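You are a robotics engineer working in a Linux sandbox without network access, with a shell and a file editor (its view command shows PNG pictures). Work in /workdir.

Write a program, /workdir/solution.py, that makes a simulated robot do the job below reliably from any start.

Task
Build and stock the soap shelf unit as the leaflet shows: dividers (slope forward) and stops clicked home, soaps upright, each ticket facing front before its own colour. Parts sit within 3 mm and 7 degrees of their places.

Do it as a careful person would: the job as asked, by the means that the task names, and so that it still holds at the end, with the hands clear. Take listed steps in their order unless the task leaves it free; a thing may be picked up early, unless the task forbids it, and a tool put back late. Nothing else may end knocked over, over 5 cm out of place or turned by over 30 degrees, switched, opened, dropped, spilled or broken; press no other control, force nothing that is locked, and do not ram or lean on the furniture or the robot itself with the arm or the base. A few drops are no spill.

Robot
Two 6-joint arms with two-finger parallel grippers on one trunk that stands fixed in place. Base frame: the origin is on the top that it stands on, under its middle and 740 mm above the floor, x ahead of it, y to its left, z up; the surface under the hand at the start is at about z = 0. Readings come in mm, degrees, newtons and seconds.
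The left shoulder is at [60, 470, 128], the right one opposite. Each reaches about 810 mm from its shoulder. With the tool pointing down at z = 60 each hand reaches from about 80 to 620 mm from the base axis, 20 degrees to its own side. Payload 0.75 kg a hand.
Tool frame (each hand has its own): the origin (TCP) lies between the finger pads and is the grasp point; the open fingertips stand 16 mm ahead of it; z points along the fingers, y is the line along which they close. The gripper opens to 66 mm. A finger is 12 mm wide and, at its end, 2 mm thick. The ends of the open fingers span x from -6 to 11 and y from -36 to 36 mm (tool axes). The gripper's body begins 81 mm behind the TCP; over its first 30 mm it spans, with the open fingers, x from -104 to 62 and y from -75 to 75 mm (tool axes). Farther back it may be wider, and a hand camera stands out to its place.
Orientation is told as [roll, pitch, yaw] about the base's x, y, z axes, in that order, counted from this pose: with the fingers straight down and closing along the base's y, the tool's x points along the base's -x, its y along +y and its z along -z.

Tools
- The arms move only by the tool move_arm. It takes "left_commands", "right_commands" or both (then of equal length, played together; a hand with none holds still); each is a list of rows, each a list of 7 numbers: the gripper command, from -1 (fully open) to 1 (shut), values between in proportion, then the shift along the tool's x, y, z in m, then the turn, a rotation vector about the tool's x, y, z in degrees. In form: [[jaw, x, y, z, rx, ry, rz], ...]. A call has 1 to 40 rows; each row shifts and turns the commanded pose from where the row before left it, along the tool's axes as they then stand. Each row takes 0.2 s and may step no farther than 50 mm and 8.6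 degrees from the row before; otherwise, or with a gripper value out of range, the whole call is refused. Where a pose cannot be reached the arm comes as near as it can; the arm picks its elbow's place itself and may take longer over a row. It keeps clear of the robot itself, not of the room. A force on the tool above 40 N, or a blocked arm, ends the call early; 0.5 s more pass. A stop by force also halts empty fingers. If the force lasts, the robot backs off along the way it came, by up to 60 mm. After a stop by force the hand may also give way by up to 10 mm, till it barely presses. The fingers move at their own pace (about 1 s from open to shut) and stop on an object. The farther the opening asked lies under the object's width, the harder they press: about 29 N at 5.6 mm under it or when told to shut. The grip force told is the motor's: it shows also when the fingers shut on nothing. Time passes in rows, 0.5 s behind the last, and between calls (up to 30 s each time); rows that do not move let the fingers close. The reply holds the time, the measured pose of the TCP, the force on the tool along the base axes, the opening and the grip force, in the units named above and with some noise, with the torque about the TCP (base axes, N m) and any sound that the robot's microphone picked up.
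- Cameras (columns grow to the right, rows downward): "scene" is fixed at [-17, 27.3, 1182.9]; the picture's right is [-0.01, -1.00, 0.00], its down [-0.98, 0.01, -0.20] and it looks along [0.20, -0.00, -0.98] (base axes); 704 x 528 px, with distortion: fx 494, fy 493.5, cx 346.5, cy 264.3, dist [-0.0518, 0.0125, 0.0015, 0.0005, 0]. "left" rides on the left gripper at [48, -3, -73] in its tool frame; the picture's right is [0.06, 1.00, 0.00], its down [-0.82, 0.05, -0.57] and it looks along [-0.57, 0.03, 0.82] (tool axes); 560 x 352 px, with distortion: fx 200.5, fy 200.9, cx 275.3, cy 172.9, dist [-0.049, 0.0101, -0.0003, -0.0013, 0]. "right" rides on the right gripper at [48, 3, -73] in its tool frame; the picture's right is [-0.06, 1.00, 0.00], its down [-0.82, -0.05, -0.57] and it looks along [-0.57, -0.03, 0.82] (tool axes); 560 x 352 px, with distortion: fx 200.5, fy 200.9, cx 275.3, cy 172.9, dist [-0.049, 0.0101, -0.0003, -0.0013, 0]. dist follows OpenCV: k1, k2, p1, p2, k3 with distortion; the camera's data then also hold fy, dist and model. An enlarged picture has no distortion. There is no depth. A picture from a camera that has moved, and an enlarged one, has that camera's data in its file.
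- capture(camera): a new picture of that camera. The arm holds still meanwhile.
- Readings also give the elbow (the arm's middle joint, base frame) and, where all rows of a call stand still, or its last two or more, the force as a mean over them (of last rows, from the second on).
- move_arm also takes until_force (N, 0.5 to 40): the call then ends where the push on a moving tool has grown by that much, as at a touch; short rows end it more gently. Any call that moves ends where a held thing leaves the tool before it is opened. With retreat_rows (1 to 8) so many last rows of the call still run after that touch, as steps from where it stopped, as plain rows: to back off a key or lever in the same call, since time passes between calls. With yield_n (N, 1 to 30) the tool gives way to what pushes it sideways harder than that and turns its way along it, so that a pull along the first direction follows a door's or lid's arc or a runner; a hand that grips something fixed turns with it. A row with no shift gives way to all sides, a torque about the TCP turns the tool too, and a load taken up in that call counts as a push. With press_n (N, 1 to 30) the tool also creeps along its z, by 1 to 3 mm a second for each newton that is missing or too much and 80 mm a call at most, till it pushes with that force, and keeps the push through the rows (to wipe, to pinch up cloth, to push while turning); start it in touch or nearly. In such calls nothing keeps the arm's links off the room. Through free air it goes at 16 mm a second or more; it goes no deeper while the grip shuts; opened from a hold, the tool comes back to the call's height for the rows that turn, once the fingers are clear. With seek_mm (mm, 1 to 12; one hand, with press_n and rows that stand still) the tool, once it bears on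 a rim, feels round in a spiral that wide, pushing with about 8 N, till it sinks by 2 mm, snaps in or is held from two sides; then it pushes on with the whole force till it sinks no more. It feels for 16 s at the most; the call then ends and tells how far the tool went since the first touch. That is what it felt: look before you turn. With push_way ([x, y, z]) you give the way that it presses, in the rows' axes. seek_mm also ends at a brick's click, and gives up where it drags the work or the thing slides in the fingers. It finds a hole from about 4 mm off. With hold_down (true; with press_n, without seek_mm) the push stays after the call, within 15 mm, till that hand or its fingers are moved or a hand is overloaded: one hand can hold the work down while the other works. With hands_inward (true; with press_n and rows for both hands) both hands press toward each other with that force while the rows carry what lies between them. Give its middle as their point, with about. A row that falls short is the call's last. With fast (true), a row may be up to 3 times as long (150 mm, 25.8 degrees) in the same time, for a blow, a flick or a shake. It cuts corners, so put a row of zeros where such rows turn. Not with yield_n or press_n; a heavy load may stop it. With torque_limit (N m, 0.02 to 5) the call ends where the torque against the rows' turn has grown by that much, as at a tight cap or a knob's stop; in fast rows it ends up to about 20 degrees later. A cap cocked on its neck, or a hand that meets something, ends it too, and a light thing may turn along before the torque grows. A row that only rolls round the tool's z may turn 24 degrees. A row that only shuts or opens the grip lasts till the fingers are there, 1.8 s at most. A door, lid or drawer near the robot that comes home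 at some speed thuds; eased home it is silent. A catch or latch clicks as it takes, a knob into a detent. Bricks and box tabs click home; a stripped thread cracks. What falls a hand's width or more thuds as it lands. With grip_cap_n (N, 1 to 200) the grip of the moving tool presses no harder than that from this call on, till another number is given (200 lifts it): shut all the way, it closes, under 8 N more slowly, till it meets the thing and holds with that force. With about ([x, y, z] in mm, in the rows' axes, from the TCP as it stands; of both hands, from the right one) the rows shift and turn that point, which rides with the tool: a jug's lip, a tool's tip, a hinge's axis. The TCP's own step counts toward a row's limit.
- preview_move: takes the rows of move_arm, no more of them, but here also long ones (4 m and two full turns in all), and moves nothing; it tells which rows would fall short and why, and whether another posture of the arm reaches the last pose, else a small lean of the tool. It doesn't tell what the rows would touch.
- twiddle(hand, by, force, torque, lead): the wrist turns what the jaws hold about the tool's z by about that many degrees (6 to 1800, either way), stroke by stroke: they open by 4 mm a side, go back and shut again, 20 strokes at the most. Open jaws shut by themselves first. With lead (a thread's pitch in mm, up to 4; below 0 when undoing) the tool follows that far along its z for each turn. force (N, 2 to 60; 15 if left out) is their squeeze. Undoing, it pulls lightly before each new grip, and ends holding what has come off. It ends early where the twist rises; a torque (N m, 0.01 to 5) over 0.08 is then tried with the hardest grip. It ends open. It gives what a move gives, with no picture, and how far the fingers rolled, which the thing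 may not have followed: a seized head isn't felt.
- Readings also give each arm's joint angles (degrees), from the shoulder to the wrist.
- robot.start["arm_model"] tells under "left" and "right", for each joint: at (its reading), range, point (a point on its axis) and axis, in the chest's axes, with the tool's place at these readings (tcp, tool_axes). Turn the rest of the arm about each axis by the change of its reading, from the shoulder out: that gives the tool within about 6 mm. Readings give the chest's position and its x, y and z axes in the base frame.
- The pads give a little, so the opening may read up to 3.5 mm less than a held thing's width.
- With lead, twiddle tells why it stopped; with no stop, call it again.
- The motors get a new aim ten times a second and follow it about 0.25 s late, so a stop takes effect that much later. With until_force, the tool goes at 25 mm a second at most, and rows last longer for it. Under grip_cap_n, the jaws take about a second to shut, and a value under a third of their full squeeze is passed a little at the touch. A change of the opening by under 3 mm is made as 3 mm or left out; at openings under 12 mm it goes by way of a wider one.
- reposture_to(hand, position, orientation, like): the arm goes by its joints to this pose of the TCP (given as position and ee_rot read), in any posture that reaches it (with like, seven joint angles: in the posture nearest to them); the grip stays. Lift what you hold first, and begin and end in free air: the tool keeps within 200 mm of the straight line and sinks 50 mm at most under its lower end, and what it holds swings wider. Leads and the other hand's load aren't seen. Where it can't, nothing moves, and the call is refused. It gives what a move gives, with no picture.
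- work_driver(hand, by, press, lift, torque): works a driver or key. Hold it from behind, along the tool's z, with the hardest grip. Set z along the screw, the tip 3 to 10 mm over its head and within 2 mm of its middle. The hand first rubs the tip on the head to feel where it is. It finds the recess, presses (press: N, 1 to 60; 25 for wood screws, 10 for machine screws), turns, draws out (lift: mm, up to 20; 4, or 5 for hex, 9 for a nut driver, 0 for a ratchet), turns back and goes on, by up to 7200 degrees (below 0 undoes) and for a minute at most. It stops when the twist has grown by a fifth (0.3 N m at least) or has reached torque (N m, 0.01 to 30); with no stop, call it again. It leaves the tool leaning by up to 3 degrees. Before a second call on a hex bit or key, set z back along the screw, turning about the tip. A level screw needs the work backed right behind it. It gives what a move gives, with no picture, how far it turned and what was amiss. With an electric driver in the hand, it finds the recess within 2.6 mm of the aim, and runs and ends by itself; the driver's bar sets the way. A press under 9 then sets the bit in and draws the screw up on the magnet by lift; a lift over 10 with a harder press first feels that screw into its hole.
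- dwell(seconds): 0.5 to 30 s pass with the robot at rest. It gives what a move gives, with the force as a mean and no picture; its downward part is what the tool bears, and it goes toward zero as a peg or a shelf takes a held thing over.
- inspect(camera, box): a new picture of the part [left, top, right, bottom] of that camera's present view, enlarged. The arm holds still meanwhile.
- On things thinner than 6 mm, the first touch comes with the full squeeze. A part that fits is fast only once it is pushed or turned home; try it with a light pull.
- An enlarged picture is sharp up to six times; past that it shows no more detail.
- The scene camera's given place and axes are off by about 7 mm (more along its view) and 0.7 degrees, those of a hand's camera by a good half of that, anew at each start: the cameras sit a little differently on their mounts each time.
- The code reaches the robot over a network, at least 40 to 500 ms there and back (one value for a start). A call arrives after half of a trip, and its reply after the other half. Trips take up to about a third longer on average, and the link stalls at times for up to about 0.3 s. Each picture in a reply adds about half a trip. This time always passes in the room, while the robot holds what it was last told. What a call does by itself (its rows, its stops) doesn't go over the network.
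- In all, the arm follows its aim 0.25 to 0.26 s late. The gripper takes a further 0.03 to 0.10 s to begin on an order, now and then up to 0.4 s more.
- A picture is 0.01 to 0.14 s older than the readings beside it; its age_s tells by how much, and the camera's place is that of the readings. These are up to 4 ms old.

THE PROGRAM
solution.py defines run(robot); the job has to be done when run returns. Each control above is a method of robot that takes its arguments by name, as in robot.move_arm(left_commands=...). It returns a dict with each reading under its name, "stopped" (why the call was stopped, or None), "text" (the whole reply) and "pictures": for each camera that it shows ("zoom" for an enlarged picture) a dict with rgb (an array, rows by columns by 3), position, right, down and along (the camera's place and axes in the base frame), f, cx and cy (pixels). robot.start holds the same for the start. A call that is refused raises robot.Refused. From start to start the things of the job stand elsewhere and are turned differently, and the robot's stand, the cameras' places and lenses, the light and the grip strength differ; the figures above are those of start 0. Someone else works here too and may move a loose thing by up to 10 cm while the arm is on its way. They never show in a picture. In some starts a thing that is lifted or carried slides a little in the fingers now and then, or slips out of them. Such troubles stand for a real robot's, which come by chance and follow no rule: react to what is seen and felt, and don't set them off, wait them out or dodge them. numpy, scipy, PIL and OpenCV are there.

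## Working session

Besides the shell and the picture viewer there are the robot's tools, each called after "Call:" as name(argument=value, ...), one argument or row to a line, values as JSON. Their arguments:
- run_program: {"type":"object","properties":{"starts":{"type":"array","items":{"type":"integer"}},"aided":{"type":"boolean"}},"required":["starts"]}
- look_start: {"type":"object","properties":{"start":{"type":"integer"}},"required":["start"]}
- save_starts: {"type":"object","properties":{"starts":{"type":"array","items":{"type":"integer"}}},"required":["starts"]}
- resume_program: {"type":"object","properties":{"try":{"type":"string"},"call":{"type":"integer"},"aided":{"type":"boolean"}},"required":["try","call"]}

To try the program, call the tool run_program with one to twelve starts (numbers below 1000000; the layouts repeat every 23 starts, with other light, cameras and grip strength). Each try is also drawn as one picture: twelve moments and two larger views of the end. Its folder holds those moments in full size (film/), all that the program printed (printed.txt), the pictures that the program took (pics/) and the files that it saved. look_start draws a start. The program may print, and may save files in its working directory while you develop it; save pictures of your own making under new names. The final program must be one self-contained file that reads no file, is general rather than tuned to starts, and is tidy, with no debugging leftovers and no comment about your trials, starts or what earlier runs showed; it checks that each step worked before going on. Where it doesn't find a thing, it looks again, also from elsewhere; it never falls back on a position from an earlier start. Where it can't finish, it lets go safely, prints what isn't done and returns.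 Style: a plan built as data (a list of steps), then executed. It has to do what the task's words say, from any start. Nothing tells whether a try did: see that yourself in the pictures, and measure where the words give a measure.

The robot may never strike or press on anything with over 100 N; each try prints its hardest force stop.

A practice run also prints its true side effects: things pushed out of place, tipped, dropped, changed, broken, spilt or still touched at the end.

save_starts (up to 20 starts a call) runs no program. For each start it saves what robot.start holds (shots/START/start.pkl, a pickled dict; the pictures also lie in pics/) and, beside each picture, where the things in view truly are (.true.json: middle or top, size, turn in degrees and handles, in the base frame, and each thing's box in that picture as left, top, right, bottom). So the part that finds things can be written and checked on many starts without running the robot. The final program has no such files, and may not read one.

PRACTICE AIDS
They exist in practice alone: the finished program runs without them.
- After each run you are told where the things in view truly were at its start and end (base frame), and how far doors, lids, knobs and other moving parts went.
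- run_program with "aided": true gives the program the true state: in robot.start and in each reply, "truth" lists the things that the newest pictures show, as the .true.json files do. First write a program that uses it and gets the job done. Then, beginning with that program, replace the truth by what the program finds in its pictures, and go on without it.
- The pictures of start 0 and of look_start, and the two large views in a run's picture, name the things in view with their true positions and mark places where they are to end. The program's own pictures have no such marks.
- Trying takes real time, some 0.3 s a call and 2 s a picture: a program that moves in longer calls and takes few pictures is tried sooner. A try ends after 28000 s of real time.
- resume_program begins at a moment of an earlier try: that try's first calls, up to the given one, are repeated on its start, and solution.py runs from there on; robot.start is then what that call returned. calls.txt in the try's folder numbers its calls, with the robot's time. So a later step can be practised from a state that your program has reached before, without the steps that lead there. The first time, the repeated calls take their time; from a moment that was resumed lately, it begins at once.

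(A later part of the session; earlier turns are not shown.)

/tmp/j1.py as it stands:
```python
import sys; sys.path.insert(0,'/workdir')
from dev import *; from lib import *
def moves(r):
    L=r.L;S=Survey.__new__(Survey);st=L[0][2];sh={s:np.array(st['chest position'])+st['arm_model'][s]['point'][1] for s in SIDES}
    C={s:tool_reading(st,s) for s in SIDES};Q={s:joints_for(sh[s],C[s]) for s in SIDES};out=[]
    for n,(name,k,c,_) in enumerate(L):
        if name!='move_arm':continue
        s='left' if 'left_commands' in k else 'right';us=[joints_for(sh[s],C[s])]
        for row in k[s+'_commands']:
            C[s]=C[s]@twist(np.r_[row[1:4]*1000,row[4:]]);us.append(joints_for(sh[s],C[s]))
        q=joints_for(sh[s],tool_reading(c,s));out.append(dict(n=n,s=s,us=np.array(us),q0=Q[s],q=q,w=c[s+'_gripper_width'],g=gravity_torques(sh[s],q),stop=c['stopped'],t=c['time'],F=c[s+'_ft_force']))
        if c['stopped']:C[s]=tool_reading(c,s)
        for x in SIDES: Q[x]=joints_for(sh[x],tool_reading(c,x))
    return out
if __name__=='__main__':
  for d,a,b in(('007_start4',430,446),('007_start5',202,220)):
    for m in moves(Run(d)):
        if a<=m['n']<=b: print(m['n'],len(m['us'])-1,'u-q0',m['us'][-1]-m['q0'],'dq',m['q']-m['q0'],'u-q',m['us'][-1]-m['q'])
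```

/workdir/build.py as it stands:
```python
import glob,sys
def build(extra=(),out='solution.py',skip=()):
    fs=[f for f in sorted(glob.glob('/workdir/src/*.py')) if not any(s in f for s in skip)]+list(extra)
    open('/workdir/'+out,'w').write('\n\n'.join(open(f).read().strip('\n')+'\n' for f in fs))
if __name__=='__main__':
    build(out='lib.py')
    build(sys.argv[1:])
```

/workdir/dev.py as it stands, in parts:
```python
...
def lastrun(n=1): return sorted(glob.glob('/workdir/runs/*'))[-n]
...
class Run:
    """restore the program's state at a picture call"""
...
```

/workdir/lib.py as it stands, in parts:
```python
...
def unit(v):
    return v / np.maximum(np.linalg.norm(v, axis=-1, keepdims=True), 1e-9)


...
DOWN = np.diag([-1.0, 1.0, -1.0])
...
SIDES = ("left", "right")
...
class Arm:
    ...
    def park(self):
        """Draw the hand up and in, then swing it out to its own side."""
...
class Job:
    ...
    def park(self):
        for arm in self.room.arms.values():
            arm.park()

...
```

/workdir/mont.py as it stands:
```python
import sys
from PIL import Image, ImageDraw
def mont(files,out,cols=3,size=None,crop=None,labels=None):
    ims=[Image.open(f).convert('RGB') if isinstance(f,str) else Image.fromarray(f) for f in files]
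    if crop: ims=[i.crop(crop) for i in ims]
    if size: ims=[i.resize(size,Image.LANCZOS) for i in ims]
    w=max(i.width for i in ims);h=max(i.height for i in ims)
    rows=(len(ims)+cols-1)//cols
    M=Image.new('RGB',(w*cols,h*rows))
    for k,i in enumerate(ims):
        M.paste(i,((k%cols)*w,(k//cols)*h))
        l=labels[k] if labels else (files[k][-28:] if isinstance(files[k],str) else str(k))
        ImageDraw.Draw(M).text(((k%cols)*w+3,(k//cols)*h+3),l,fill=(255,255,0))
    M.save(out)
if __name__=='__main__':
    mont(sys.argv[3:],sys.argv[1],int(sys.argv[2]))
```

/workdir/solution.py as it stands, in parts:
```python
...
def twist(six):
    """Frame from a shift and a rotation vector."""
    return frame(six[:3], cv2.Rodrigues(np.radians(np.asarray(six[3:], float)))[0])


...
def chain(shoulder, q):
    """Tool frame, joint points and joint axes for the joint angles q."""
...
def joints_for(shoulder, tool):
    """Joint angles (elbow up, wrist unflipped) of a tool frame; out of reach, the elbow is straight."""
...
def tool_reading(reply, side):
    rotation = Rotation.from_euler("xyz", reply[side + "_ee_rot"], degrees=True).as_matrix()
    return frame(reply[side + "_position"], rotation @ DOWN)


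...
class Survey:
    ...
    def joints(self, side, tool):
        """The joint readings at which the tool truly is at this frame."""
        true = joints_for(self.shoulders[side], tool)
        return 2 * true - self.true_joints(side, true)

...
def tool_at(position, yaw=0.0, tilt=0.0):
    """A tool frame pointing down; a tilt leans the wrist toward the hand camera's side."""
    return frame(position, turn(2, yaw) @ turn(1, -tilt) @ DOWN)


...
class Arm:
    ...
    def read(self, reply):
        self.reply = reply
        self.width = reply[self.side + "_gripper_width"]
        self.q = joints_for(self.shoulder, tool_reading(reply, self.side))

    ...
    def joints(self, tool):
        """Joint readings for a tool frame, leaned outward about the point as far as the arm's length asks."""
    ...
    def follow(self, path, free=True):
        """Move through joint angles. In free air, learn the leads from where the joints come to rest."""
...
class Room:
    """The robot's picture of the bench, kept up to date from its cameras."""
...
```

```bash
cd /workdir && cat > exp/e5.py <<'E'
import pickle
def run(robot):
    R=Room(robot);a=R.arms['left'];out=[]
    a.follow([a.joints(tool_at((320,30,170),-90))])
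    J=lambda c:np.delete(c['left_joint angles'],2)*[-1,1,1,-1,1,-1]
    C=chain(a.shoulder,a.aim)[0]
    def step(tag,six,n=1):
        nonlocal C
        rows=[[-1,*(np.array(six[:3])/1000).tolist(),*six[3:]]]*n+[[-1,0,0,0,0,0,0]]
        c=robot.move_arm(left_commands=rows)
        for _ in range(n): C=C@twist(np.array(six,float))
        out.append((tag,joints_for(a.shoulder,C),J(c),C.copy(),tool_reading(c,'left')))
    for tag,six,n in(('rz',[0,0,0,0,0,.1],16),('rz',[0,0,0,0,0,-.1],16),('rx',[0,0,0,.1,0,0],16),('ry',[0,0,0,0,.15,0],20),('ry',[0,0,0,0,-.15,0],20),('y',[0,.3,0,0,0,0],14),('x',[.4,0,0,0,0,0],16),('z',[0,0,1,0,0,0],12)):
        for i in range(n): step(tag,six)
    pickle.dump(out,open('out.pkl','wb'))
E
python3 build.py exp/e5.py && python3 - <<'E'
s=open('/workdir/solution.py').read();print(s.count('def run('))
E
```

```text
2
```

Call:
run_program(
  starts=[5],
  aided=true,
)

```text
start 5: the program crashed; ended at 3 s after 1 calls; force stops 1, the hardest at 40 N; side effects: none; picture: runs/008_start5/film.png
truly, at the start (base frame, mm): green price ticket middle [155.0, 255.0, 23.0], turned -87.0 degrees; green soap carton middle [433.0, -110.0, 42.0], turned 81.0 degrees; green soap carton middle [420.0, -193.0, 42.0], turned -174.0 degrees; pink price ticket middle [159.0, 192.0, 23.0], turned -87.0 degrees; pink soap carton middle [120.0, -11.0, 42.0], turned 113.0 degrees; pink soap carton middle [335.0, -236.0, 42.0], turned 178.0 degrees; orange price ticket middle [152.0, 319.0, 23.0], turned -87.0 degrees; orange soap carton middle [248.0, -243.0, 42.0], turned -134.0 degrees; orange soap carton middle [351.0, -376.0, 42.0], turned -130.0 degrees; divider middle [285.0, 263.0, 35.0], turned -177.0 degrees; divider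 middle [321.0, 265.0, 35.0], turned -177.0 degrees; divider middle [357.0, 267.0, 35.0], turned -177.0 degrees; divider middle [393.0, 269.0, 35.0], turned -177.0 degrees; front stop middle [191.0, 322.0, 23.0], turned -87.0 degrees; back stop middle [239.0, 324.0, 36.0], turned -87.0 degrees; front stop middle [195.0, 258.0, 23.0], turned -87.0 degrees
truly, at the end (base frame, mm): green price ticket middle [155.0, 255.0, 23.0], turned -87.0 degrees; green soap carton middle [433.0, -110.0, 42.0], turned 81.0 degrees; green soap carton middle [420.0, -193.0, 42.0], turned -174.0 degrees; pink price ticket middle [159.0, 192.0, 23.0], turned -87.0 degrees; pink soap carton middle [120.0, -11.0, 42.0], turned 113.0 degrees; pink soap carton middle [335.0, -236.0, 42.0], turned 178.0 degrees; orange price ticket middle [152.0, 319.0, 23.0], turned -87.0 degrees; orange soap carton middle [248.0, -243.0, 42.0], turned -134.0 degrees; orange soap carton middle [351.0, -376.0, 42.0], turned -130.0 degrees; divider middle [285.0, 263.0, 35.0], turned -177.0 degrees; divider middle [321.0, 265.0, 35.0], turned -177.0 degrees; divider middle [357.0, 267.0, 35.0], turned -177.0 degrees; divider middle [393.0, 269.0, 35.0], turned -177.0 degrees; front stop middle [191.0, 322.0, 23.0], turned -87.0 degrees; back stop middle [239.0, 324.0, 36.0], turned -87.0 degrees; front stop middle [195.0, 258.0, 23.0], turned -87.0 degrees
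Traceback (most recent call last):
  File "solution.py", line 1549, in run
    a.follow([a.joints(tool_at((320,30,170),-90))])
    ~~~~~~~~^^^^^^^^^^^^^^^^^^^^^^^^^^^^^^^^^^^^^^^
  File "solution.py", line 914, in follow
    raise Trouble(f"the {self.side} arm was stopped: {self.reply['stopped'] or 'out of reach'}")
<run_path>.Trouble: the left arm was stopped: stopped in row 11 (left hand): the force on the tool passed its limit at 40 N (the readings are from after the stop) (hand on the other arm); the commanded pose is now the measured one
```

```bash
cd /workdir && python3 - <<'E'
from dev import *
o=pickle.load(open(glob.glob('runs/008*')[0]+'/out.pkl','rb'))
import itertools
u0,j0=o[0][1],o[0][2]
for tag,g in itertools.groupby(o,key=lambda e:e[0]):
    g=list(g);U=np.array([e[1] for e in g])-j0;Jm=np.array([e[2] for e in g])-j0
    print(tag)
    for j in range(6):
        if np.ptp(U[:,j])>.25 or np.ptp(Jm[:,j])>.25: print(' u%d'%j,' '.join('%.1f'%v for v in U[:,j]));print(' J%d'%j,' '.join('%.1f'%v for v in Jm[:,j]))
print(j0)
E
```

```text
Traceback (most recent call last):
  File "<stdin>", line 2, in <module>
FileNotFoundError: [Errno 2] No such file or directory: 'runs/008_start5/out.pkl'
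```

```bash
cd /workdir && sed -i "s/    a.follow(\[a.joints/    for x in R.arms.values(): x.park()\n    a.follow([a.joints/" exp/e5.py && python3 build.py exp/e5.py
```

```text
(no output)
```

Call:
run_program(
  starts=[5],
  aided=true,
)

```text
start 5: the program ran to its end; ended at 163 s after 133 calls; force stops 0; side effects: none; picture: runs/009_start5/film.png
truly, at the start (base frame, mm): green price ticket middle [155.0, 255.0, 23.0], turned -87.0 degrees; green soap carton middle [433.0, -110.0, 42.0], turned 81.0 degrees; green soap carton middle [420.0, -193.0, 42.0], turned -174.0 degrees; pink price ticket middle [159.0, 192.0, 23.0], turned -87.0 degrees; pink soap carton middle [120.0, -11.0, 42.0], turned 113.0 degrees; pink soap carton middle [335.0, -236.0, 42.0], turned 178.0 degrees; orange price ticket middle [152.0, 319.0, 23.0], turned -87.0 degrees; orange soap carton middle [248.0, -243.0, 42.0], turned -134.0 degrees; orange soap carton middle [351.0, -376.0, 42.0], turned -130.0 degrees; divider middle [285.0, 263.0, 35.0], turned -177.0 degrees; divider middle [321.0, 265.0, 35.0], turned -177.0 degrees; divider middle [357.0, 267.0, 35.0], turned -177.0 degrees; divider middle [393.0, 269.0, 35.0], turned -177.0 degrees; front stop middle [191.0, 322.0, 23.0], turned -87.0 degrees; back stop middle [239.0, 324.0, 36.0], turned -87.0 degrees; front stop middle [195.0, 258.0, 23.0], turned -87.0 degrees
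truly, at the end (base frame, mm): green price ticket middle [155.0, 255.0, 23.0], turned -87.0 degrees; green soap carton middle [433.0, -110.0, 42.0], turned 81.0 degrees; green soap carton middle [420.0, -193.0, 42.0], turned -174.0 degrees; pink price ticket middle [159.0, 192.0, 23.0], turned -87.0 degrees; pink soap carton middle [120.0, -11.0, 42.0], turned 113.0 degrees; pink soap carton middle [335.0, -236.0, 42.0], turned 178.0 degrees; orange price ticket middle [152.0, 319.0, 23.0], turned -87.0 degrees; orange soap carton middle [248.0, -243.0, 42.0], turned -134.0 degrees; orange soap carton middle [351.0, -376.0, 42.0], turned -130.0 degrees; divider middle [285.0, 263.0, 35.0], turned -177.0 degrees; divider middle [321.0, 265.0, 35.0], turned -177.0 degrees; divider middle [357.0, 267.0, 35.0], turned -177.0 degrees; divider middle [393.0, 269.0, 35.0], turned -177.0 degrees; front stop middle [191.0, 322.0, 23.0], turned -87.0 degrees; back stop middle [239.0, 324.0, 36.0], turned -87.0 degrees; front stop middle [195.0, 258.0, 23.0], turned -87.0 degrees
```

```bash
cd /workdir && cat > /tmp/k1.py <<'E'
import sys; sys.path.insert(0,'/workdir')
from dev import *
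o=pickle.load(open(lastrun()+'/out.pkl','rb'))
import itertools
u0,j0=o[0][1],o[0][2]
for tag,g in itertools.groupby(o,key=lambda e:e[0]):
    g=list(g);U=np.array([e[1] for e in g])-j0;Jm=np.array([e[2] for e in g])-j0
    print(tag)
    for j in range(6):
        if np.ptp(U[:,j])>.25 or np.ptp(Jm[:,j])>.25: print(' u%d'%j,' '.join('%.0f'%(10*v) for v in U[:,j]));print(' J%d'%j,' '.join('%.0f'%(10*v) for v in Jm[:,j]))
print(j0)
E
python3 /tmp/k1.py
```

```text
rz
 u1 3 3 3 3 3 3 3 3 3 3 3 3 3 3 3 3 3 3 3 3 3 3 3 3 3 3 3 3 3 3 3 3
 J1 0 1 1 1 1 2 3 3 3 3 3 3 3 4 4 4 4 4 4 5 5 5 5 5 5 5 5 6 6 6 6 6
 u2 5 5 5 5 5 5 5 5 5 5 5 5 5 5 5 5 5 5 5 5 5 5 5 5 5 5 5 5 5 5 5 5
 J2 0 -1 -1 -1 1 0 0 0 1 1 1 1 1 0 0 0 0 0 0 0 2 2 2 2 1 1 0 0 -1 -1 -1 -1
 u4 -6 -6 -6 -6 -6 -6 -6 -6 -6 -6 -6 -6 -6 -6 -6 -6 -6 -6 -6 -6 -6 -6 -6 -6 -6 -6 -6 -6 -6 -6 -6 -6
 J4 0 0 0 0 -3 -1 -1 -2 -2 -2 -3 -3 -3 -3 -3 -3 -3 -3 -3 -3 -4 -4 -4 -4 -4 -2 -2 -1 -1 -1 -1 -1
 u5 1 2 3 4 5 6 7 8 9 10 11 12 13 14 15 16 15 14 13 12 11 10 9 8 7 6 5 4 3 2 1 0
 J5 0 1 1 1 1 4 4 8 8 9 9 13 14 14 14 14 14 14 14 14 14 14 10 10 10 10 10 6 6 6 6 6
rx
 u0 -0 0 1 1 1 2 2 2 3 3 3 4 4 4 5 5
 J0 0 0 0 0 -1 -1 0 0 1 1 1 2 2 2 2 2
 u1 3 4 4 5 5 6 6 7 7 8 8 9 9 10 10 11
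 J1 7 7 7 8 8 8 8 8 8 9 9 12 12 12 14 14
 u2 4 4 3 2 1 0 -1 -2 -2 -3 -4 -5 -6 -7 -8 -9
 J2 -6 -7 -8 -8 -8 -8 -8 -8 -8 -8 -8 -16 -17 -17 -19 -20
 u3 -3 -4 -4 -5 -6 -7 -8 -9 -10 -11 -11 -12 -13 -14 -15 -16
 J3 0 0 0 0 0 -1 -5 -5 -5 -5 -5 -10 -10 -10 -10 -10
 u4 -5 -4 -3 -3 -2 -1 0 1 2 3 4 4 5 6 7 8
 J4 3 4 4 4 4 4 4 4 4 4 3 12 12 12 14 14
 u5 1 1 1 1 2 2 2 2 3 3 3 3 4 4 4 4
 J5 2 2 1 1 1 1 1 1 1 1 1 1 1 1 1 1
ry
 u0 5 4 4 4 3 3 3 3 2 2 2 1 1 1 1 0 -0 -0 -1 -1 -1 -0 -0 0 1 1 1 1 2 2 2 3 3 3 3 4 4 4 5 5
 J0 2 2 2 2 2 2 2 2 2 2 2 2 2 0 0 0 0 0 0 0 -1 -1 -1 -1 -1 -1 -1 -1 1 1 1 1 1 1 2 2 2 3 3 3
 u1 12 13 15 16 17 19 20 21 23 24 25 27 28 30 31 32 34 35 37 38 37 35 34 32 31 30 28 27 25 24 23 21 20 19 17 16 15 13 12 11
 J1 15 15 15 15 15 16 17 22 23 26 26 26 26 29 32 34 34 34 37 37 37 37 37 38 38 37 37 37 37 37 37 37 37 37 36 36 36 35 35 35
 u2 -11 -13 -15 -18 -20 -22 -25 -27 -29 -32 -34 -36 -39 -41 -44 -46 -48 -51 -53 -56 -53 -51 -48 -46 -44 -41 -39 -36 -34 -32 -29 -27 -25 -22 -20 -18 -15 -13 -11 -9
 J2 -20 -19 -19 -19 -20 -21 -21 -32 -35 -39 -39 -39 -39 -43 -47 -53 -53 -53 -57 -58 -58 -58 -58 -58 -58 -45 -45 -45 -45 -45 -44 -44 -40 -40 -31 -31 -31 -23 -21 -21
 u3 -15 -14 -13 -13 -12 -11 -10 -10 -9 -8 -7 -7 -6 -5 -4 -4 -3 -2 -1 -1 -1 -2 -3 -4 -4 -5 -6 -7 -7 -8 -9 -10 -10 -11 -12 -13 -13 -14 -15 -16
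 J3 -10 -10 -10 -10 -10 -10 -10 -10 -6 -6 -6 -6 -6 -2 -2 -2 -2 1 1 1 1 1 1 1 1 1 1 0 -5 -5 -5 -5 -6 -6 -8 -8 -8 -11 -13 -13
 u4 10 12 15 17 19 21 24 26 28 30 33 35 37 40 42 44 47 49 51 54 51 49 47 44 42 40 37 35 33 30 28 26 24 21 19 17 15 12 10 8
 J4 14 13 15 16 16 19 19 28 31 33 33 35 35 39 44 47 47 48 53 53 53 53 53 52 52 41 41 41 39 38 38 38 34 34 25 25 25 18 17 17
 u5 4 4 4 4 3 3 3 3 3 2 2 2 2 2 1 1 1 1 1 1 1 1 1 1 1 2 2 2 2 2 3 3 3 3 3 4 4 4 4 4
 J5 1 1 1 1 1 1 1 1 1 1 1 1 1 0 0 0 0 0 0 0 0 0 0 0 0 0 0 0 0 0 0 0 0 0 0 0 0 4 4 4
y
 u0 5 6 6 6 6 7 7 7 8 8 8 8 9 9
 J0 3 3 4 4 4 5 5 5 6 6 6 6 6 7
 u1 11 12 12 12 13 13 14 14 15 15 16 16 16 17
 J1 34 34 34 33 33 33 33 33 33 32 32 32 32 31
 u2 -9 -10 -11 -12 -12 -13 -14 -15 -15 -16 -17 -18 -18 -19
 J2 -22 -22 -22 -22 -22 -23 -23 -24 -26 -26 -26 -26 -25 -25
 u4 8 8 9 9 9 10 10 10 11 11 11 12 12 12
 J4 17 17 17 17 17 17 17 17 17 18 18 18 18 18
 u5 5 5 5 6 6 6 6 7 7 7 8 8 8 8
 J5 4 4 4 4 4 6 6 6 7 7 7 7 7 7
x
 u0 9 9 10 10 10 10 11 11 11 11 11 12 12 12 12 13
 J0 8 8 8 9 9 9 9 9 9 9 9 9 11 11 12 12
 u1 16 15 14 13 12 11 10 9 8 7 6 5 4 3 2 1
 J1 31 31 31 31 30 30 30 29 29 29 28 28 28 27 27 26
 u2 -17 -16 -14 -12 -10 -9 -7 -5 -4 -2 -0 1 3 5 6 8
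 J2 -24 -24 -24 -21 -21 -20 -15 -15 -14 -13 -13 -13 -12 -12 -11 -9
 u4 12 11 10 9 9 8 7 7 6 5 4 4 3 2 2 1
 J4 18 17 17 16 16 15 12 12 12 12 12 12 12 12 11 11
 u5 9 9 9 9 10 10 10 10 11 11 11 11 12 12 12 12
 J5 9 9 9 10 10 10 10 10 10 10 10 10 11 11 13 13
z
 u1 1 1 0 0 0 -0 -0 -0 -1 -1 -1 -1
 J1 26 25 25 25 24 24 23 23 22 22 22 21
 u2 10 13 15 17 19 22 24 26 28 30 33 35
 J2 -5 0 1 2 3 5 12 13 15 16 20 24
 u4 -1 -3 -5 -7 -9 -11 -13 -15 -17 -19 -21 -23
 J4 8 5 4 2 2 0 -5 -7 -10 -10 -13 -16
[-60.   32.3  52.2   0.6  94.9  30. ]
```

```bash
cd /workdir && cat > exp/e5.py <<'E'
import pickle
def run(robot):
    R=Room(robot);a=R.arms['left'];out=[]
    for x in R.arms.values(): x.park()
    a.follow([a.joints(tool_at((320,30,170),-90))])
    J=lambda c:np.delete(c['left_joint angles'],2)*[-1,1,1,-1,1,-1]
    C=chain(a.shoulder,a.aim)[0]
    def step(tag,six,w):
        nonlocal C
        row=lambda s:[-1,*(np.array(s[:3])/1000).tolist(),*s[3:]]
        C=C@twist(np.array(six,float))
        if w=='rep':
            c=robot.reposture_to(hand='left',position=C[:3,3].tolist(),orientation=Rotation.from_matrix(C[:3,:3]@DOWN).as_euler('xyz',degrees=True).tolist())
        else:
            c=robot.move_arm(left_commands=[row(six),row([0,0,0,0,0,w]),row([0,0,0,0,0,-w]),row([0]*6)])
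        out.append((tag+str(w),joints_for(a.shoulder,C),J(c),C.copy(),tool_reading(c,'left')))
    for w in (1.5,6,'rep'):
        for tag,six,n in(('ry',[0,0,0,0,.15,0],14),('ry',[0,0,0,0,-.15,0],14),('z',[0,0,.6,0,0,0],12),('z',[0,0,-.6,0,0,0],12)):
            for i in range(n):
                try: step(tag,six,w)
                except robot.Refused as e: print(e);break
    pickle.dump(out,open('out.pkl','wb'))
E
python3 build.py exp/e5.py
```

```text
(no output)
```

Call:
run_program(
  starts=[5],
  aided=true,
)

```text
start 5: the program ran to its end; ended at 224 s after 159 calls; force stops 0; side effects: none; picture: runs/010_start5/film.png
truly, at the start (base frame, mm): green price ticket middle [155.0, 255.0, 23.0], turned -87.0 degrees; green soap carton middle [433.0, -110.0, 42.0], turned 81.0 degrees; green soap carton middle [420.0, -193.0, 42.0], turned -174.0 degrees; pink price ticket middle [159.0, 192.0, 23.0], turned -87.0 degrees; pink soap carton middle [120.0, -11.0, 42.0], turned 113.0 degrees; pink soap carton middle [335.0, -236.0, 42.0], turned 178.0 degrees; orange price ticket middle [152.0, 319.0, 23.0], turned -87.0 degrees; orange soap carton middle [248.0, -243.0, 42.0], turned -134.0 degrees; orange soap carton middle [351.0, -376.0, 42.0], turned -130.0 degrees; divider middle [285.0, 263.0, 35.0], turned -177.0 degrees; divider middle [321.0, 265.0, 35.0], turned -177.0 degrees; divider middle [357.0, 267.0, 35.0], turned -177.0 degrees; divider middle [393.0, 269.0, 35.0], turned -177.0 degrees; front stop middle [191.0, 322.0, 23.0], turned -87.0 degrees; back stop middle [239.0, 324.0, 36.0], turned -87.0 degrees; front stop middle [195.0, 258.0, 23.0], turned -87.0 degrees
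truly, at the end (base frame, mm): green price ticket middle [155.0, 255.0, 23.0], turned -87.0 degrees; green soap carton middle [433.0, -110.0, 42.0], turned 81.0 degrees; green soap carton middle [420.0, -193.0, 42.0], turned -174.0 degrees; pink price ticket middle [159.0, 192.0, 23.0], turned -87.0 degrees; pink soap carton middle [120.0, -11.0, 42.0], turned 113.0 degrees; pink soap carton middle [335.0, -236.0, 42.0], turned 178.0 degrees; orange price ticket middle [152.0, 319.0, 23.0], turned -87.0 degrees; orange soap carton middle [248.0, -243.0, 42.0], turned -134.0 degrees; orange soap carton middle [351.0, -376.0, 42.0], turned -130.0 degrees; divider middle [285.0, 263.0, 35.0], turned -177.0 degrees; divider middle [321.0, 265.0, 35.0], turned -177.0 degrees; divider middle [357.0, 267.0, 35.0], turned -177.0 degrees; divider middle [393.0, 269.0, 35.0], turned -177.0 degrees; front stop middle [191.0, 322.0, 23.0], turned -87.0 degrees; back stop middle [239.0, 324.0, 36.0], turned -87.0 degrees; front stop middle [195.0, 258.0, 23.0], turned -87.0 degrees
```

```bash
cd /workdir && python3 /tmp/k1.py
```

```text
ry1.5
 u0 -0 -0 -1 -1 -1 -2 -2 -2 -2 -3 -3 -3 -4 -4 -4 -3 -3 -3 -2 -2 -2 -2 -1 -1 -1 -0 -0 0
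 J0 0 0 -1 -1 -1 -1 -2 -2 -2 -3 -3 -3 -3 -3 -3 -3 -3 -3 -3 -3 -2 -3 -3 -2 -1 -1 -1 -1
 u1 1 2 3 4 6 7 8 10 11 12 14 15 16 18 16 15 14 12 11 10 8 7 6 4 3 2 1 -1
 J1 0 1 3 6 7 7 9 9 10 11 12 16 16 18 19 19 19 19 19 19 19 18 18 18 18 17 17 17
 u2 6 4 2 -0 -2 -5 -7 -9 -11 -14 -16 -18 -21 -23 -21 -18 -16 -14 -11 -9 -7 -5 -2 -0 2 4 6 9
 J2 0 0 -2 -6 -9 -9 -13 -12 -12 -14 -15 -21 -23 -28 -28 -25 -26 -19 -18 -18 -8 -7 -8 -8 -9 -1 4 3
 u3 -2 -1 -1 0 1 2 2 3 4 5 5 6 7 8 7 6 5 5 4 3 2 2 1 0 -1 -1 -2 -3
 J3 0 0 3 3 3 3 5 5 5 7 7 9 9 9 9 9 9 8 7 6 4 5 3 4 3 1 0 0
 u4 -7 -5 -3 -1 1 4 6 8 10 13 15 17 19 22 19 17 15 13 10 8 6 4 1 -1 -3 -5 -7 -10
 J4 0 -2 0 4 7 6 9 8 10 14 15 20 20 25 24 21 22 15 15 14 5 5 5 5 5 -1 -6 -6
 u5 -4 -5 -5 -5 -5 -5 -6 -6 -6 -6 -6 -7 -7 -7 -7 -7 -6 -6 -6 -6 -6 -5 -5 -5 -5 -5 -4 -4
 J5 0 1 -3 -1 -3 1 -4 -1 0 -2 -1 -5 -4 -3 -3 -5 -1 -3 -2 -1 -2 -4 0 -5 -5 0 -1 -4
z1.5
 u1 -1 -1 -1 -1 -1 -1 -2 -2 -2 -2 -2 -2 -2 -2 -2 -2 -2 -1 -1 -1 -1 -1 -1 -1
 J1 16 16 15 15 15 14 14 14 13 13 13 12 12 12 12 12 12 11 11 11 11 11 10 10
 u2 10 11 13 14 15 17 18 19 21 22 23 25 23 22 21 19 18 17 15 14 13 11 10 9
 J2 4 8 13 11 10 10 9 9 17 22 22 22 20 16 16 9 9 13 10 11 10 10 10 6
 u3 -3 -3 -3 -3 -3 -3 -3 -3 -3 -3 -3 -3 -3 -3 -3 -3 -3 -3 -3 -3 -3 -3 -3 -3
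 J3 0 0 0 -1 -1 -2 1 -1 -1 1 -2 -2 0 0 1 -1 -1 -1 0 1 -1 -1 -1 -1
 u4 -11 -12 -13 -15 -16 -17 -18 -19 -21 -22 -23 -24 -23 -22 -21 -19 -18 -17 -16 -15 -13 -12 -11 -10
 J4 -7 -11 -14 -12 -12 -14 -13 -13 -19 -23 -23 -23 -21 -16 -16 -12 -13 -16 -13 -13 -13 -12 -12 -8
 u5 -4 -4 -4 -4 -4 -4 -4 -4 -4 -4 -4 -4 -4 -4 -4 -4 -4 -4 -4 -4 -4 -4 -4 -4
 J5 -1 0 -3 -4 -1 0 -3 2 2 -1 -2 -1 -3 -3 -1 -1 -1 -2 -1 -2 0 -2 0 0
ry6
 u0 -0 -0 -1 -1 -1 -2 -2 -2 -2 -3 -3 -3 -4 -4 -4 -3 -3 -3 -2 -2 -2 -2 -1 -1 -1 -0 -0 0
 J0 0 0 -1 -1 -1 -1 -1 -3 -3 -3 -4 -4 -5 -5 -5 -5 -4 -4 -4 -4 -3 -3 -3 -1 -1 -1 -1 -1
 u1 1 2 3 4 6 7 8 10 11 12 14 15 16 18 16 15 14 12 11 10 8 7 6 4 3 2 1 -1
 J1 10 10 10 10 10 11 11 11 12 12 13 16 17 18 18 18 18 18 18 18 18 18 18 17 17 17 16 16
 u2 6 4 2 -0 -2 -5 -7 -9 -11 -14 -16 -18 -21 -23 -21 -18 -16 -14 -11 -9 -7 -5 -2 -0 2 4 6 9
 J2 1 -2 -2 -3 -3 -8 -8 -9 -14 -15 -18 -23 -25 -26 -26 -26 -17 -17 -16 -17 -12 -12 -10 -5 -6 -6 2 3
 u3 -2 -1 -1 0 1 2 2 3 4 5 5 6 7 8 7 6 5 5 4 3 2 2 1 0 -1 -1 -2 -3
 J3 0 1 2 3 3 5 5 7 7 7 9 9 11 10 10 10 9 8 7 5 4 5 2 2 2 2 1 1
 u4 -7 -5 -3 -1 1 4 6 8 10 13 15 17 19 22 19 17 15 13 10 8 6 4 1 -1 -3 -5 -7 -10
 J4 -4 0 0 0 1 4 7 10 13 14 18 20 23 24 23 23 15 15 14 15 8 8 5 1 2 2 -6 -6
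 u5 -4 -5 -5 -5 -5 -5 -6 -6 -6 -6 -6 -7 -7 -7 -7 -7 -6 -6 -6 -6 -6 -5 -5 -5 -5 -5 -4 -4
 J5 2 0 -3 -2 -3 -5 1 -3 -4 -1 -5 -2 -6 -2 -3 -1 -2 -2 -4 -1 -2 -2 -1 -1 1 0 -1 0
z6
 u1 -1 -1 -1 -1 -1 -1 -2 -2 -2 -2 -2 -2 -2 -2 -2 -2 -2 -1 -1 -1 -1 -1 -1 -1
 J1 15 15 15 14 14 14 13 13 13 13 13 12 12 12 12 11 11 11 11 11 11 10 10 10
 u2 10 11 13 14 15 17 18 19 21 22 23 25 23 22 21 19 18 17 15 14 13 11 10 9
 J2 10 10 9 9 9 10 10 10 10 12 14 16 16 16 18 16 16 14 12 12 12 12 7 6
 u4 -11 -12 -13 -15 -16 -17 -18 -19 -21 -22 -23 -24 -23 -22 -21 -19 -18 -17 -16 -15 -13 -12 -11 -10
 J4 -13 -12 -12 -11 -10 -14 -14 -13 -13 -16 -17 -18 -18 -17 -21 -16 -17 -14 -12 -12 -12 -11 -7 -6
 u5 -4 -4 -4 -4 -4 -4 -4 -4 -4 -4 -4 -4 -4 -4 -4 -4 -4 -4 -4 -4 -4 -4 -4 -4
 J5 -3 0 0 -3 -1 -3 -1 -2 0 0 0 1 0 1 -1 2 -2 1 -1 -3 -2 -1 0 -1
ryrep
 u0 -0 -0 -1 -1 -1 -2 -2 -2 -2 -3 -3 -3 -4 -4 -4 -3 -3 -3 -2 -2 -2 -2 -1 -1 -1 -0 -0 0
 J0 -1 -1 0 0 0 0 -1 -1 -1 -1 -2 -2 -2 -2 -2 -2 -2 -2 -2 -2 -2 -2 -2 -2 -2 -2 -2 -2
 u1 1 2 3 4 6 7 8 10 11 12 14 15 16 18 16 15 14 12 11 10 8 7 6 4 3 2 1 -1
 J1 10 10 10 11 11 11 15 15 15 15 16 17 20 22 22 22 22 22 22 22 22 22 22 22 22 21 21 21
 u2 6 4 2 -0 -2 -5 -7 -9 -11 -14 -16 -18 -21 -23 -21 -18 -16 -14 -11 -9 -7 -5 -2 -0 2 4 6 9
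 J2 6 6 6 5 4 4 -5 -5 -6 -6 -8 -9 -15 -17 -17 -18 -18 -17 -8 -8 -8 -7 -1 -1 0 2 3 7
 u3 -2 -1 -1 0 1 2 2 3 4 5 5 6 7 8 7 6 5 5 4 3 2 2 1 0 -1 -1 -2 -3
 J3 0 0 0 0 0 0 3 3 3 3 6 6 6 6 6 6 6 6 5 5 5 5 4 3 3 2 2 0
 u4 -7 -5 -3 -1 1 4 6 8 10 13 15 17 19 22 19 17 15 13 10 8 6 4 1 -1 -3 -5 -7 -10
 J4 -6 -6 -6 0 0 0 7 7 7 7 11 13 18 20 20 20 19 19 9 9 9 8 1 1 1 -1 -1 -8
 u5 -4 -5 -5 -5 -5 -5 -6 -6 -6 -6 -6 -7 -7 -7 -7 -7 -6 -6 -6 -6 -6 -5 -5 -5 -5 -5 -4 -4
 J5 -4 -4 -4 -4 -4 -4 -4 -4 -4 -4 -5 -5 -5 -5 -5 -5 -5 -5 -5 -5 -5 -5 -5 -5 -5 -5 -5 -5
zrep
 u1 -1 -1 -1 -1 -1 -1 -2 -2 -2 -2 -2 -2 -2 -2 -2 -2 -2 -1 -1 -1 -1 -1 -1 -1
 J1 21 21 20 20 20 20 19 19 19 19 19 19 18 18 18 18 18 18 18 18 18 17 17 17
 u2 10 11 13 14 15 17 18 19 21 22 23 25 23 22 21 19 18 17 15 14 13 11 10 9
 J2 7 11 11 12 14 16 17 17 17 18 20 20 20 21 21 21 21 19 19 19 18 18 16 16
 u4 -11 -12 -13 -15 -16 -17 -18 -19 -21 -22 -23 -24 -23 -22 -21 -19 -18 -17 -16 -15 -13 -12 -11 -10
 J4 -9 -10 -11 -11 -13 -15 -15 -15 -15 -17 -19 -19 -19 -19 -19 -19 -19 -16 -16 -15 -15 -14 -12 -12
[-60.   32.6  51.9   0.7  95.2  30.6]
```

```bash
cd /workdir && cat > /tmp/j4.py <<'E'
import sys; sys.path.insert(0,'/workdir');sys.path.insert(0,'/tmp')
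from j1 import *
def Jr(c,s): return np.delete(c[s+'_joint angles'],2)*([-1,1,1,-1,1,-1] if s=='left' else [1,1,1,1,1,1])
ALL=[]
for d in('007_start0','007_start4','007_start5'):
    r=Run(d);M=moves(r)
    for s in SIDES:
        ms=[m for m in M if m['s']==s and not m['stop']]
        if len(ms)<40:continue
        log={int(l[:4]):l for l in open(r.d+'/log.txt') if l[:4].strip().isdigit() and ('push' in l or 'jaw' in l)}
        rows=[]
        for m in ms:
            if m['n'] in log or m['w']>20 and m['w']<29: continue
            us=m['us'];last=np.zeros(6)
            for j in range(6):
                dd=np.diff(us[:,j]);k=np.flatnonzero(abs(dd)>.02)
                if len(k)==0: continue
                sg=np.sign(dd[k[-1]]);i=k[-1]
                while i>=0 and dd[i]*sg>-.02:i-=1
                run=us[-1,j]-us[i+1,j];last[j]=run
            rows.append((m,last))
        print(d,s,len(rows));res=np.full((len(rows),6),np.nan)
        for j in range(6):
            thr=[.8,3,2.5,1.5,2.2,2][j]
            idx=[i for i,(m,l) in enumerate(rows) if abs(l[j])>thr]
            if len(idx)<6: print(j,'few');continue
            A=np.array([[1,np.sign(rows[i][1][j]),rows[i][0]['g'][j]-np.mean([x[0]['g'][j] for x in rows])] for i in idx]);y=np.array([rows[i][0]['us'][-1,j]-rows[i][0]['q'][j] for i in idx])
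            if j in(0,5):A=A[:,:2]
            w=np.ones(len(y))
            for _ in range(5):
                c=np.linalg.lstsq(A*w[:,None],y*w,rcond=None)[0];e=y-A@c;w=1/np.sqrt(1+(e/.5)**2)
            res[idx,j]=e;print('  j',j,'n',len(idx),'c,b,g',c,'mad %.2f'%(1.48*np.median(abs(e))))
        for (m,l),e in zip(rows,res):
            if np.isfinite(e[[1,2,4]]).all():
                sh=np.array([60,470*(1 if s=='left' else -1),128.]);T,P,X=chain(sh,m['q']);e=np.nan_to_num(e);e[[0,3,5]]=0
                v=np.radians(np.cross(X,T[:3,3]-P)).T@e;rad=unit((T[:3,3]-sh)*[1,1,0]);ALL.append((v@rad,v[2],e[1]+e[2]+e[4],*e[[1,2,4]]))
A=np.array(ALL);print(len(A),'radial,z,pitch,e1,e2,e4',1.48*np.median(abs(A),0));print(np.corrcoef(A.T))
E
python3 /tmp/j4.py; for s in 0 4 5; do grep -c settle runs/007_start$s/log.txt; grep settle runs/007_start$s/log.txt | awk '{printf "%s ",$4}'; echo; done
```

```text
007_start0 right 205
  j 0 n 46 c,b,g [-0.04  0.08] mad 0.28
  j 1 n 59 c,b,g [-0.94  0.93 -0.31] mad 0.32
  j 2 n 82 c,b,g [0.16 0.35 1.29] mad 0.54
  j 3 n 35 c,b,g [ 0.4   0.16 -1.2 ] mad 0.42
  j 4 n 104 c,b,g [-0.24  0.18 -1.57] mad 0.38
  j 5 n 42 c,b,g [-0.24  0.21] mad 0.43
007_start4 left 219
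  j 0 n 39 c,b,g [-0.03  0.05] mad 0.16
  j 1 n 47 c,b,g [-0.97  1.07 -0.3 ] mad 0.38
  j 2 n 76 c,b,g [0.29 0.46 0.6 ] mad 0.91
  j 3 n 21 c,b,g [0.07 0.18 1.07] mad 0.59
  j 4 n 105 c,b,g [-0.17  0.21 -2.66] mad 0.53
  j 5 n 37 c,b,g [-0.02  0.15] mad 0.29
007_start4 right 32
  j 0 n 12 c,b,g [ 0.35 -0.36] mad 0.15
  j 1 n 15 c,b,g [-0.16  1.01 -0.34] mad 0.10
  j 2 n 16 c,b,g [-0.15  0.25 -1.51] mad 0.20
  j 3 n 7 c,b,g [-0.09 -0.32 -0.21] mad 0.38
  j 4 n 22 c,b,g [-0.08  0.14  0.  ] mad 0.26
  j 5 n 12 c,b,g [-0.08  0.08] mad 0.39
007_start5 left 106
  j 0 n 22 c,b,g [-0.12 -0.09] mad 0.16
  j 1 n 34 c,b,g [-0.63  0.91 -0.22] mad 0.26
  j 2 n 42 c,b,g [0.22 0.29 0.12] mad 0.48
  j 3 n 11 c,b,g [-0.25 -0.28 -3.3 ] mad 0.43
  j 4 n 56 c,b,g [-0.22  0.19 -0.01] mad 0.33
  j 5 n 21 c,b,g [0.04 0.02] mad 0.34
133 radial,z,pitch,e1,e2,e4 [1.45 2.43 0.29 0.31 0.49 0.31]
[[ 1.    0.49 -0.51  0.57 -0.81  0.27]
 [ 0.49  1.   -0.77 -0.24 -0.58  0.47]
 [-0.51 -0.77  1.    0.32  0.33  0.09]
 [ 0.57 -0.24  0.32  1.   -0.61  0.29]
 [-0.81 -0.58  0.33 -0.61  1.   -0.72]
 [ 0.27  0.47  0.09  0.29 -0.72  1.  ]]
38
0 1 1 1 1 2 1 1 0 7 4 4 4 0 2 4 2 5 1 1 3 3 5 2 4 3 4 5 1 1 1 7 2 1 1 0 2 4 
45
1 1 1 1 2 7 3 0 2 1 0 7 2 2 1 0 2 1 4 1 5 1 3 2 1 1 1 1 3 2 2 2 1 2 7 6 2 1 1 3 3 2 1 1 7 
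19
1 1 2 4 2 3 2 4 2 1 2 1 1 1 1 5 1 7 5 
```

```bash
cd /workdir && ls && wc -l src/*.py && cat build.py ed.py
```

```text
build.py
cal.pkl
coarse.pkl
dev.py
ed.py
exp
geofit.py
lib.py
m1.png
m2.png
mont.py
pics
runs
shots
solution.py
src
start0
  122 src/a_geometry.py
   91 src/b_picture.py
  193 src/c_models.py
  126 src/d_fitting.py
  135 src/e_survey.py
  110 src/f_finding.py
  178 src/g_arm.py
  190 src/h_room.py
  146 src/i_planning.py
  128 src/j_handling.py
  104 src/k_job.py
 1523 total
import glob,sys
def build(extra=(),out='solution.py',skip=()):
    fs=[f for f in sorted(glob.glob('/workdir/src/*.py')) if not any(s in f for s in skip)]+list(extra)
    open('/workdir/'+out,'w').write('\n\n'.join(open(f).read().strip('\n')+'\n' for f in fs))
if __name__=='__main__':
    build(out='lib.py')
    build(sys.argv[1:])
def sub(f,a,b,n=1):
    f='/workdir/'+f if not f.startswith('/') else f
    s=open(f).read(); assert a in s,(f,a); assert n==0 or s.count(a)==n,(f,a,s.count(a)); open(f,'w').write(s.replace(a,b))
```

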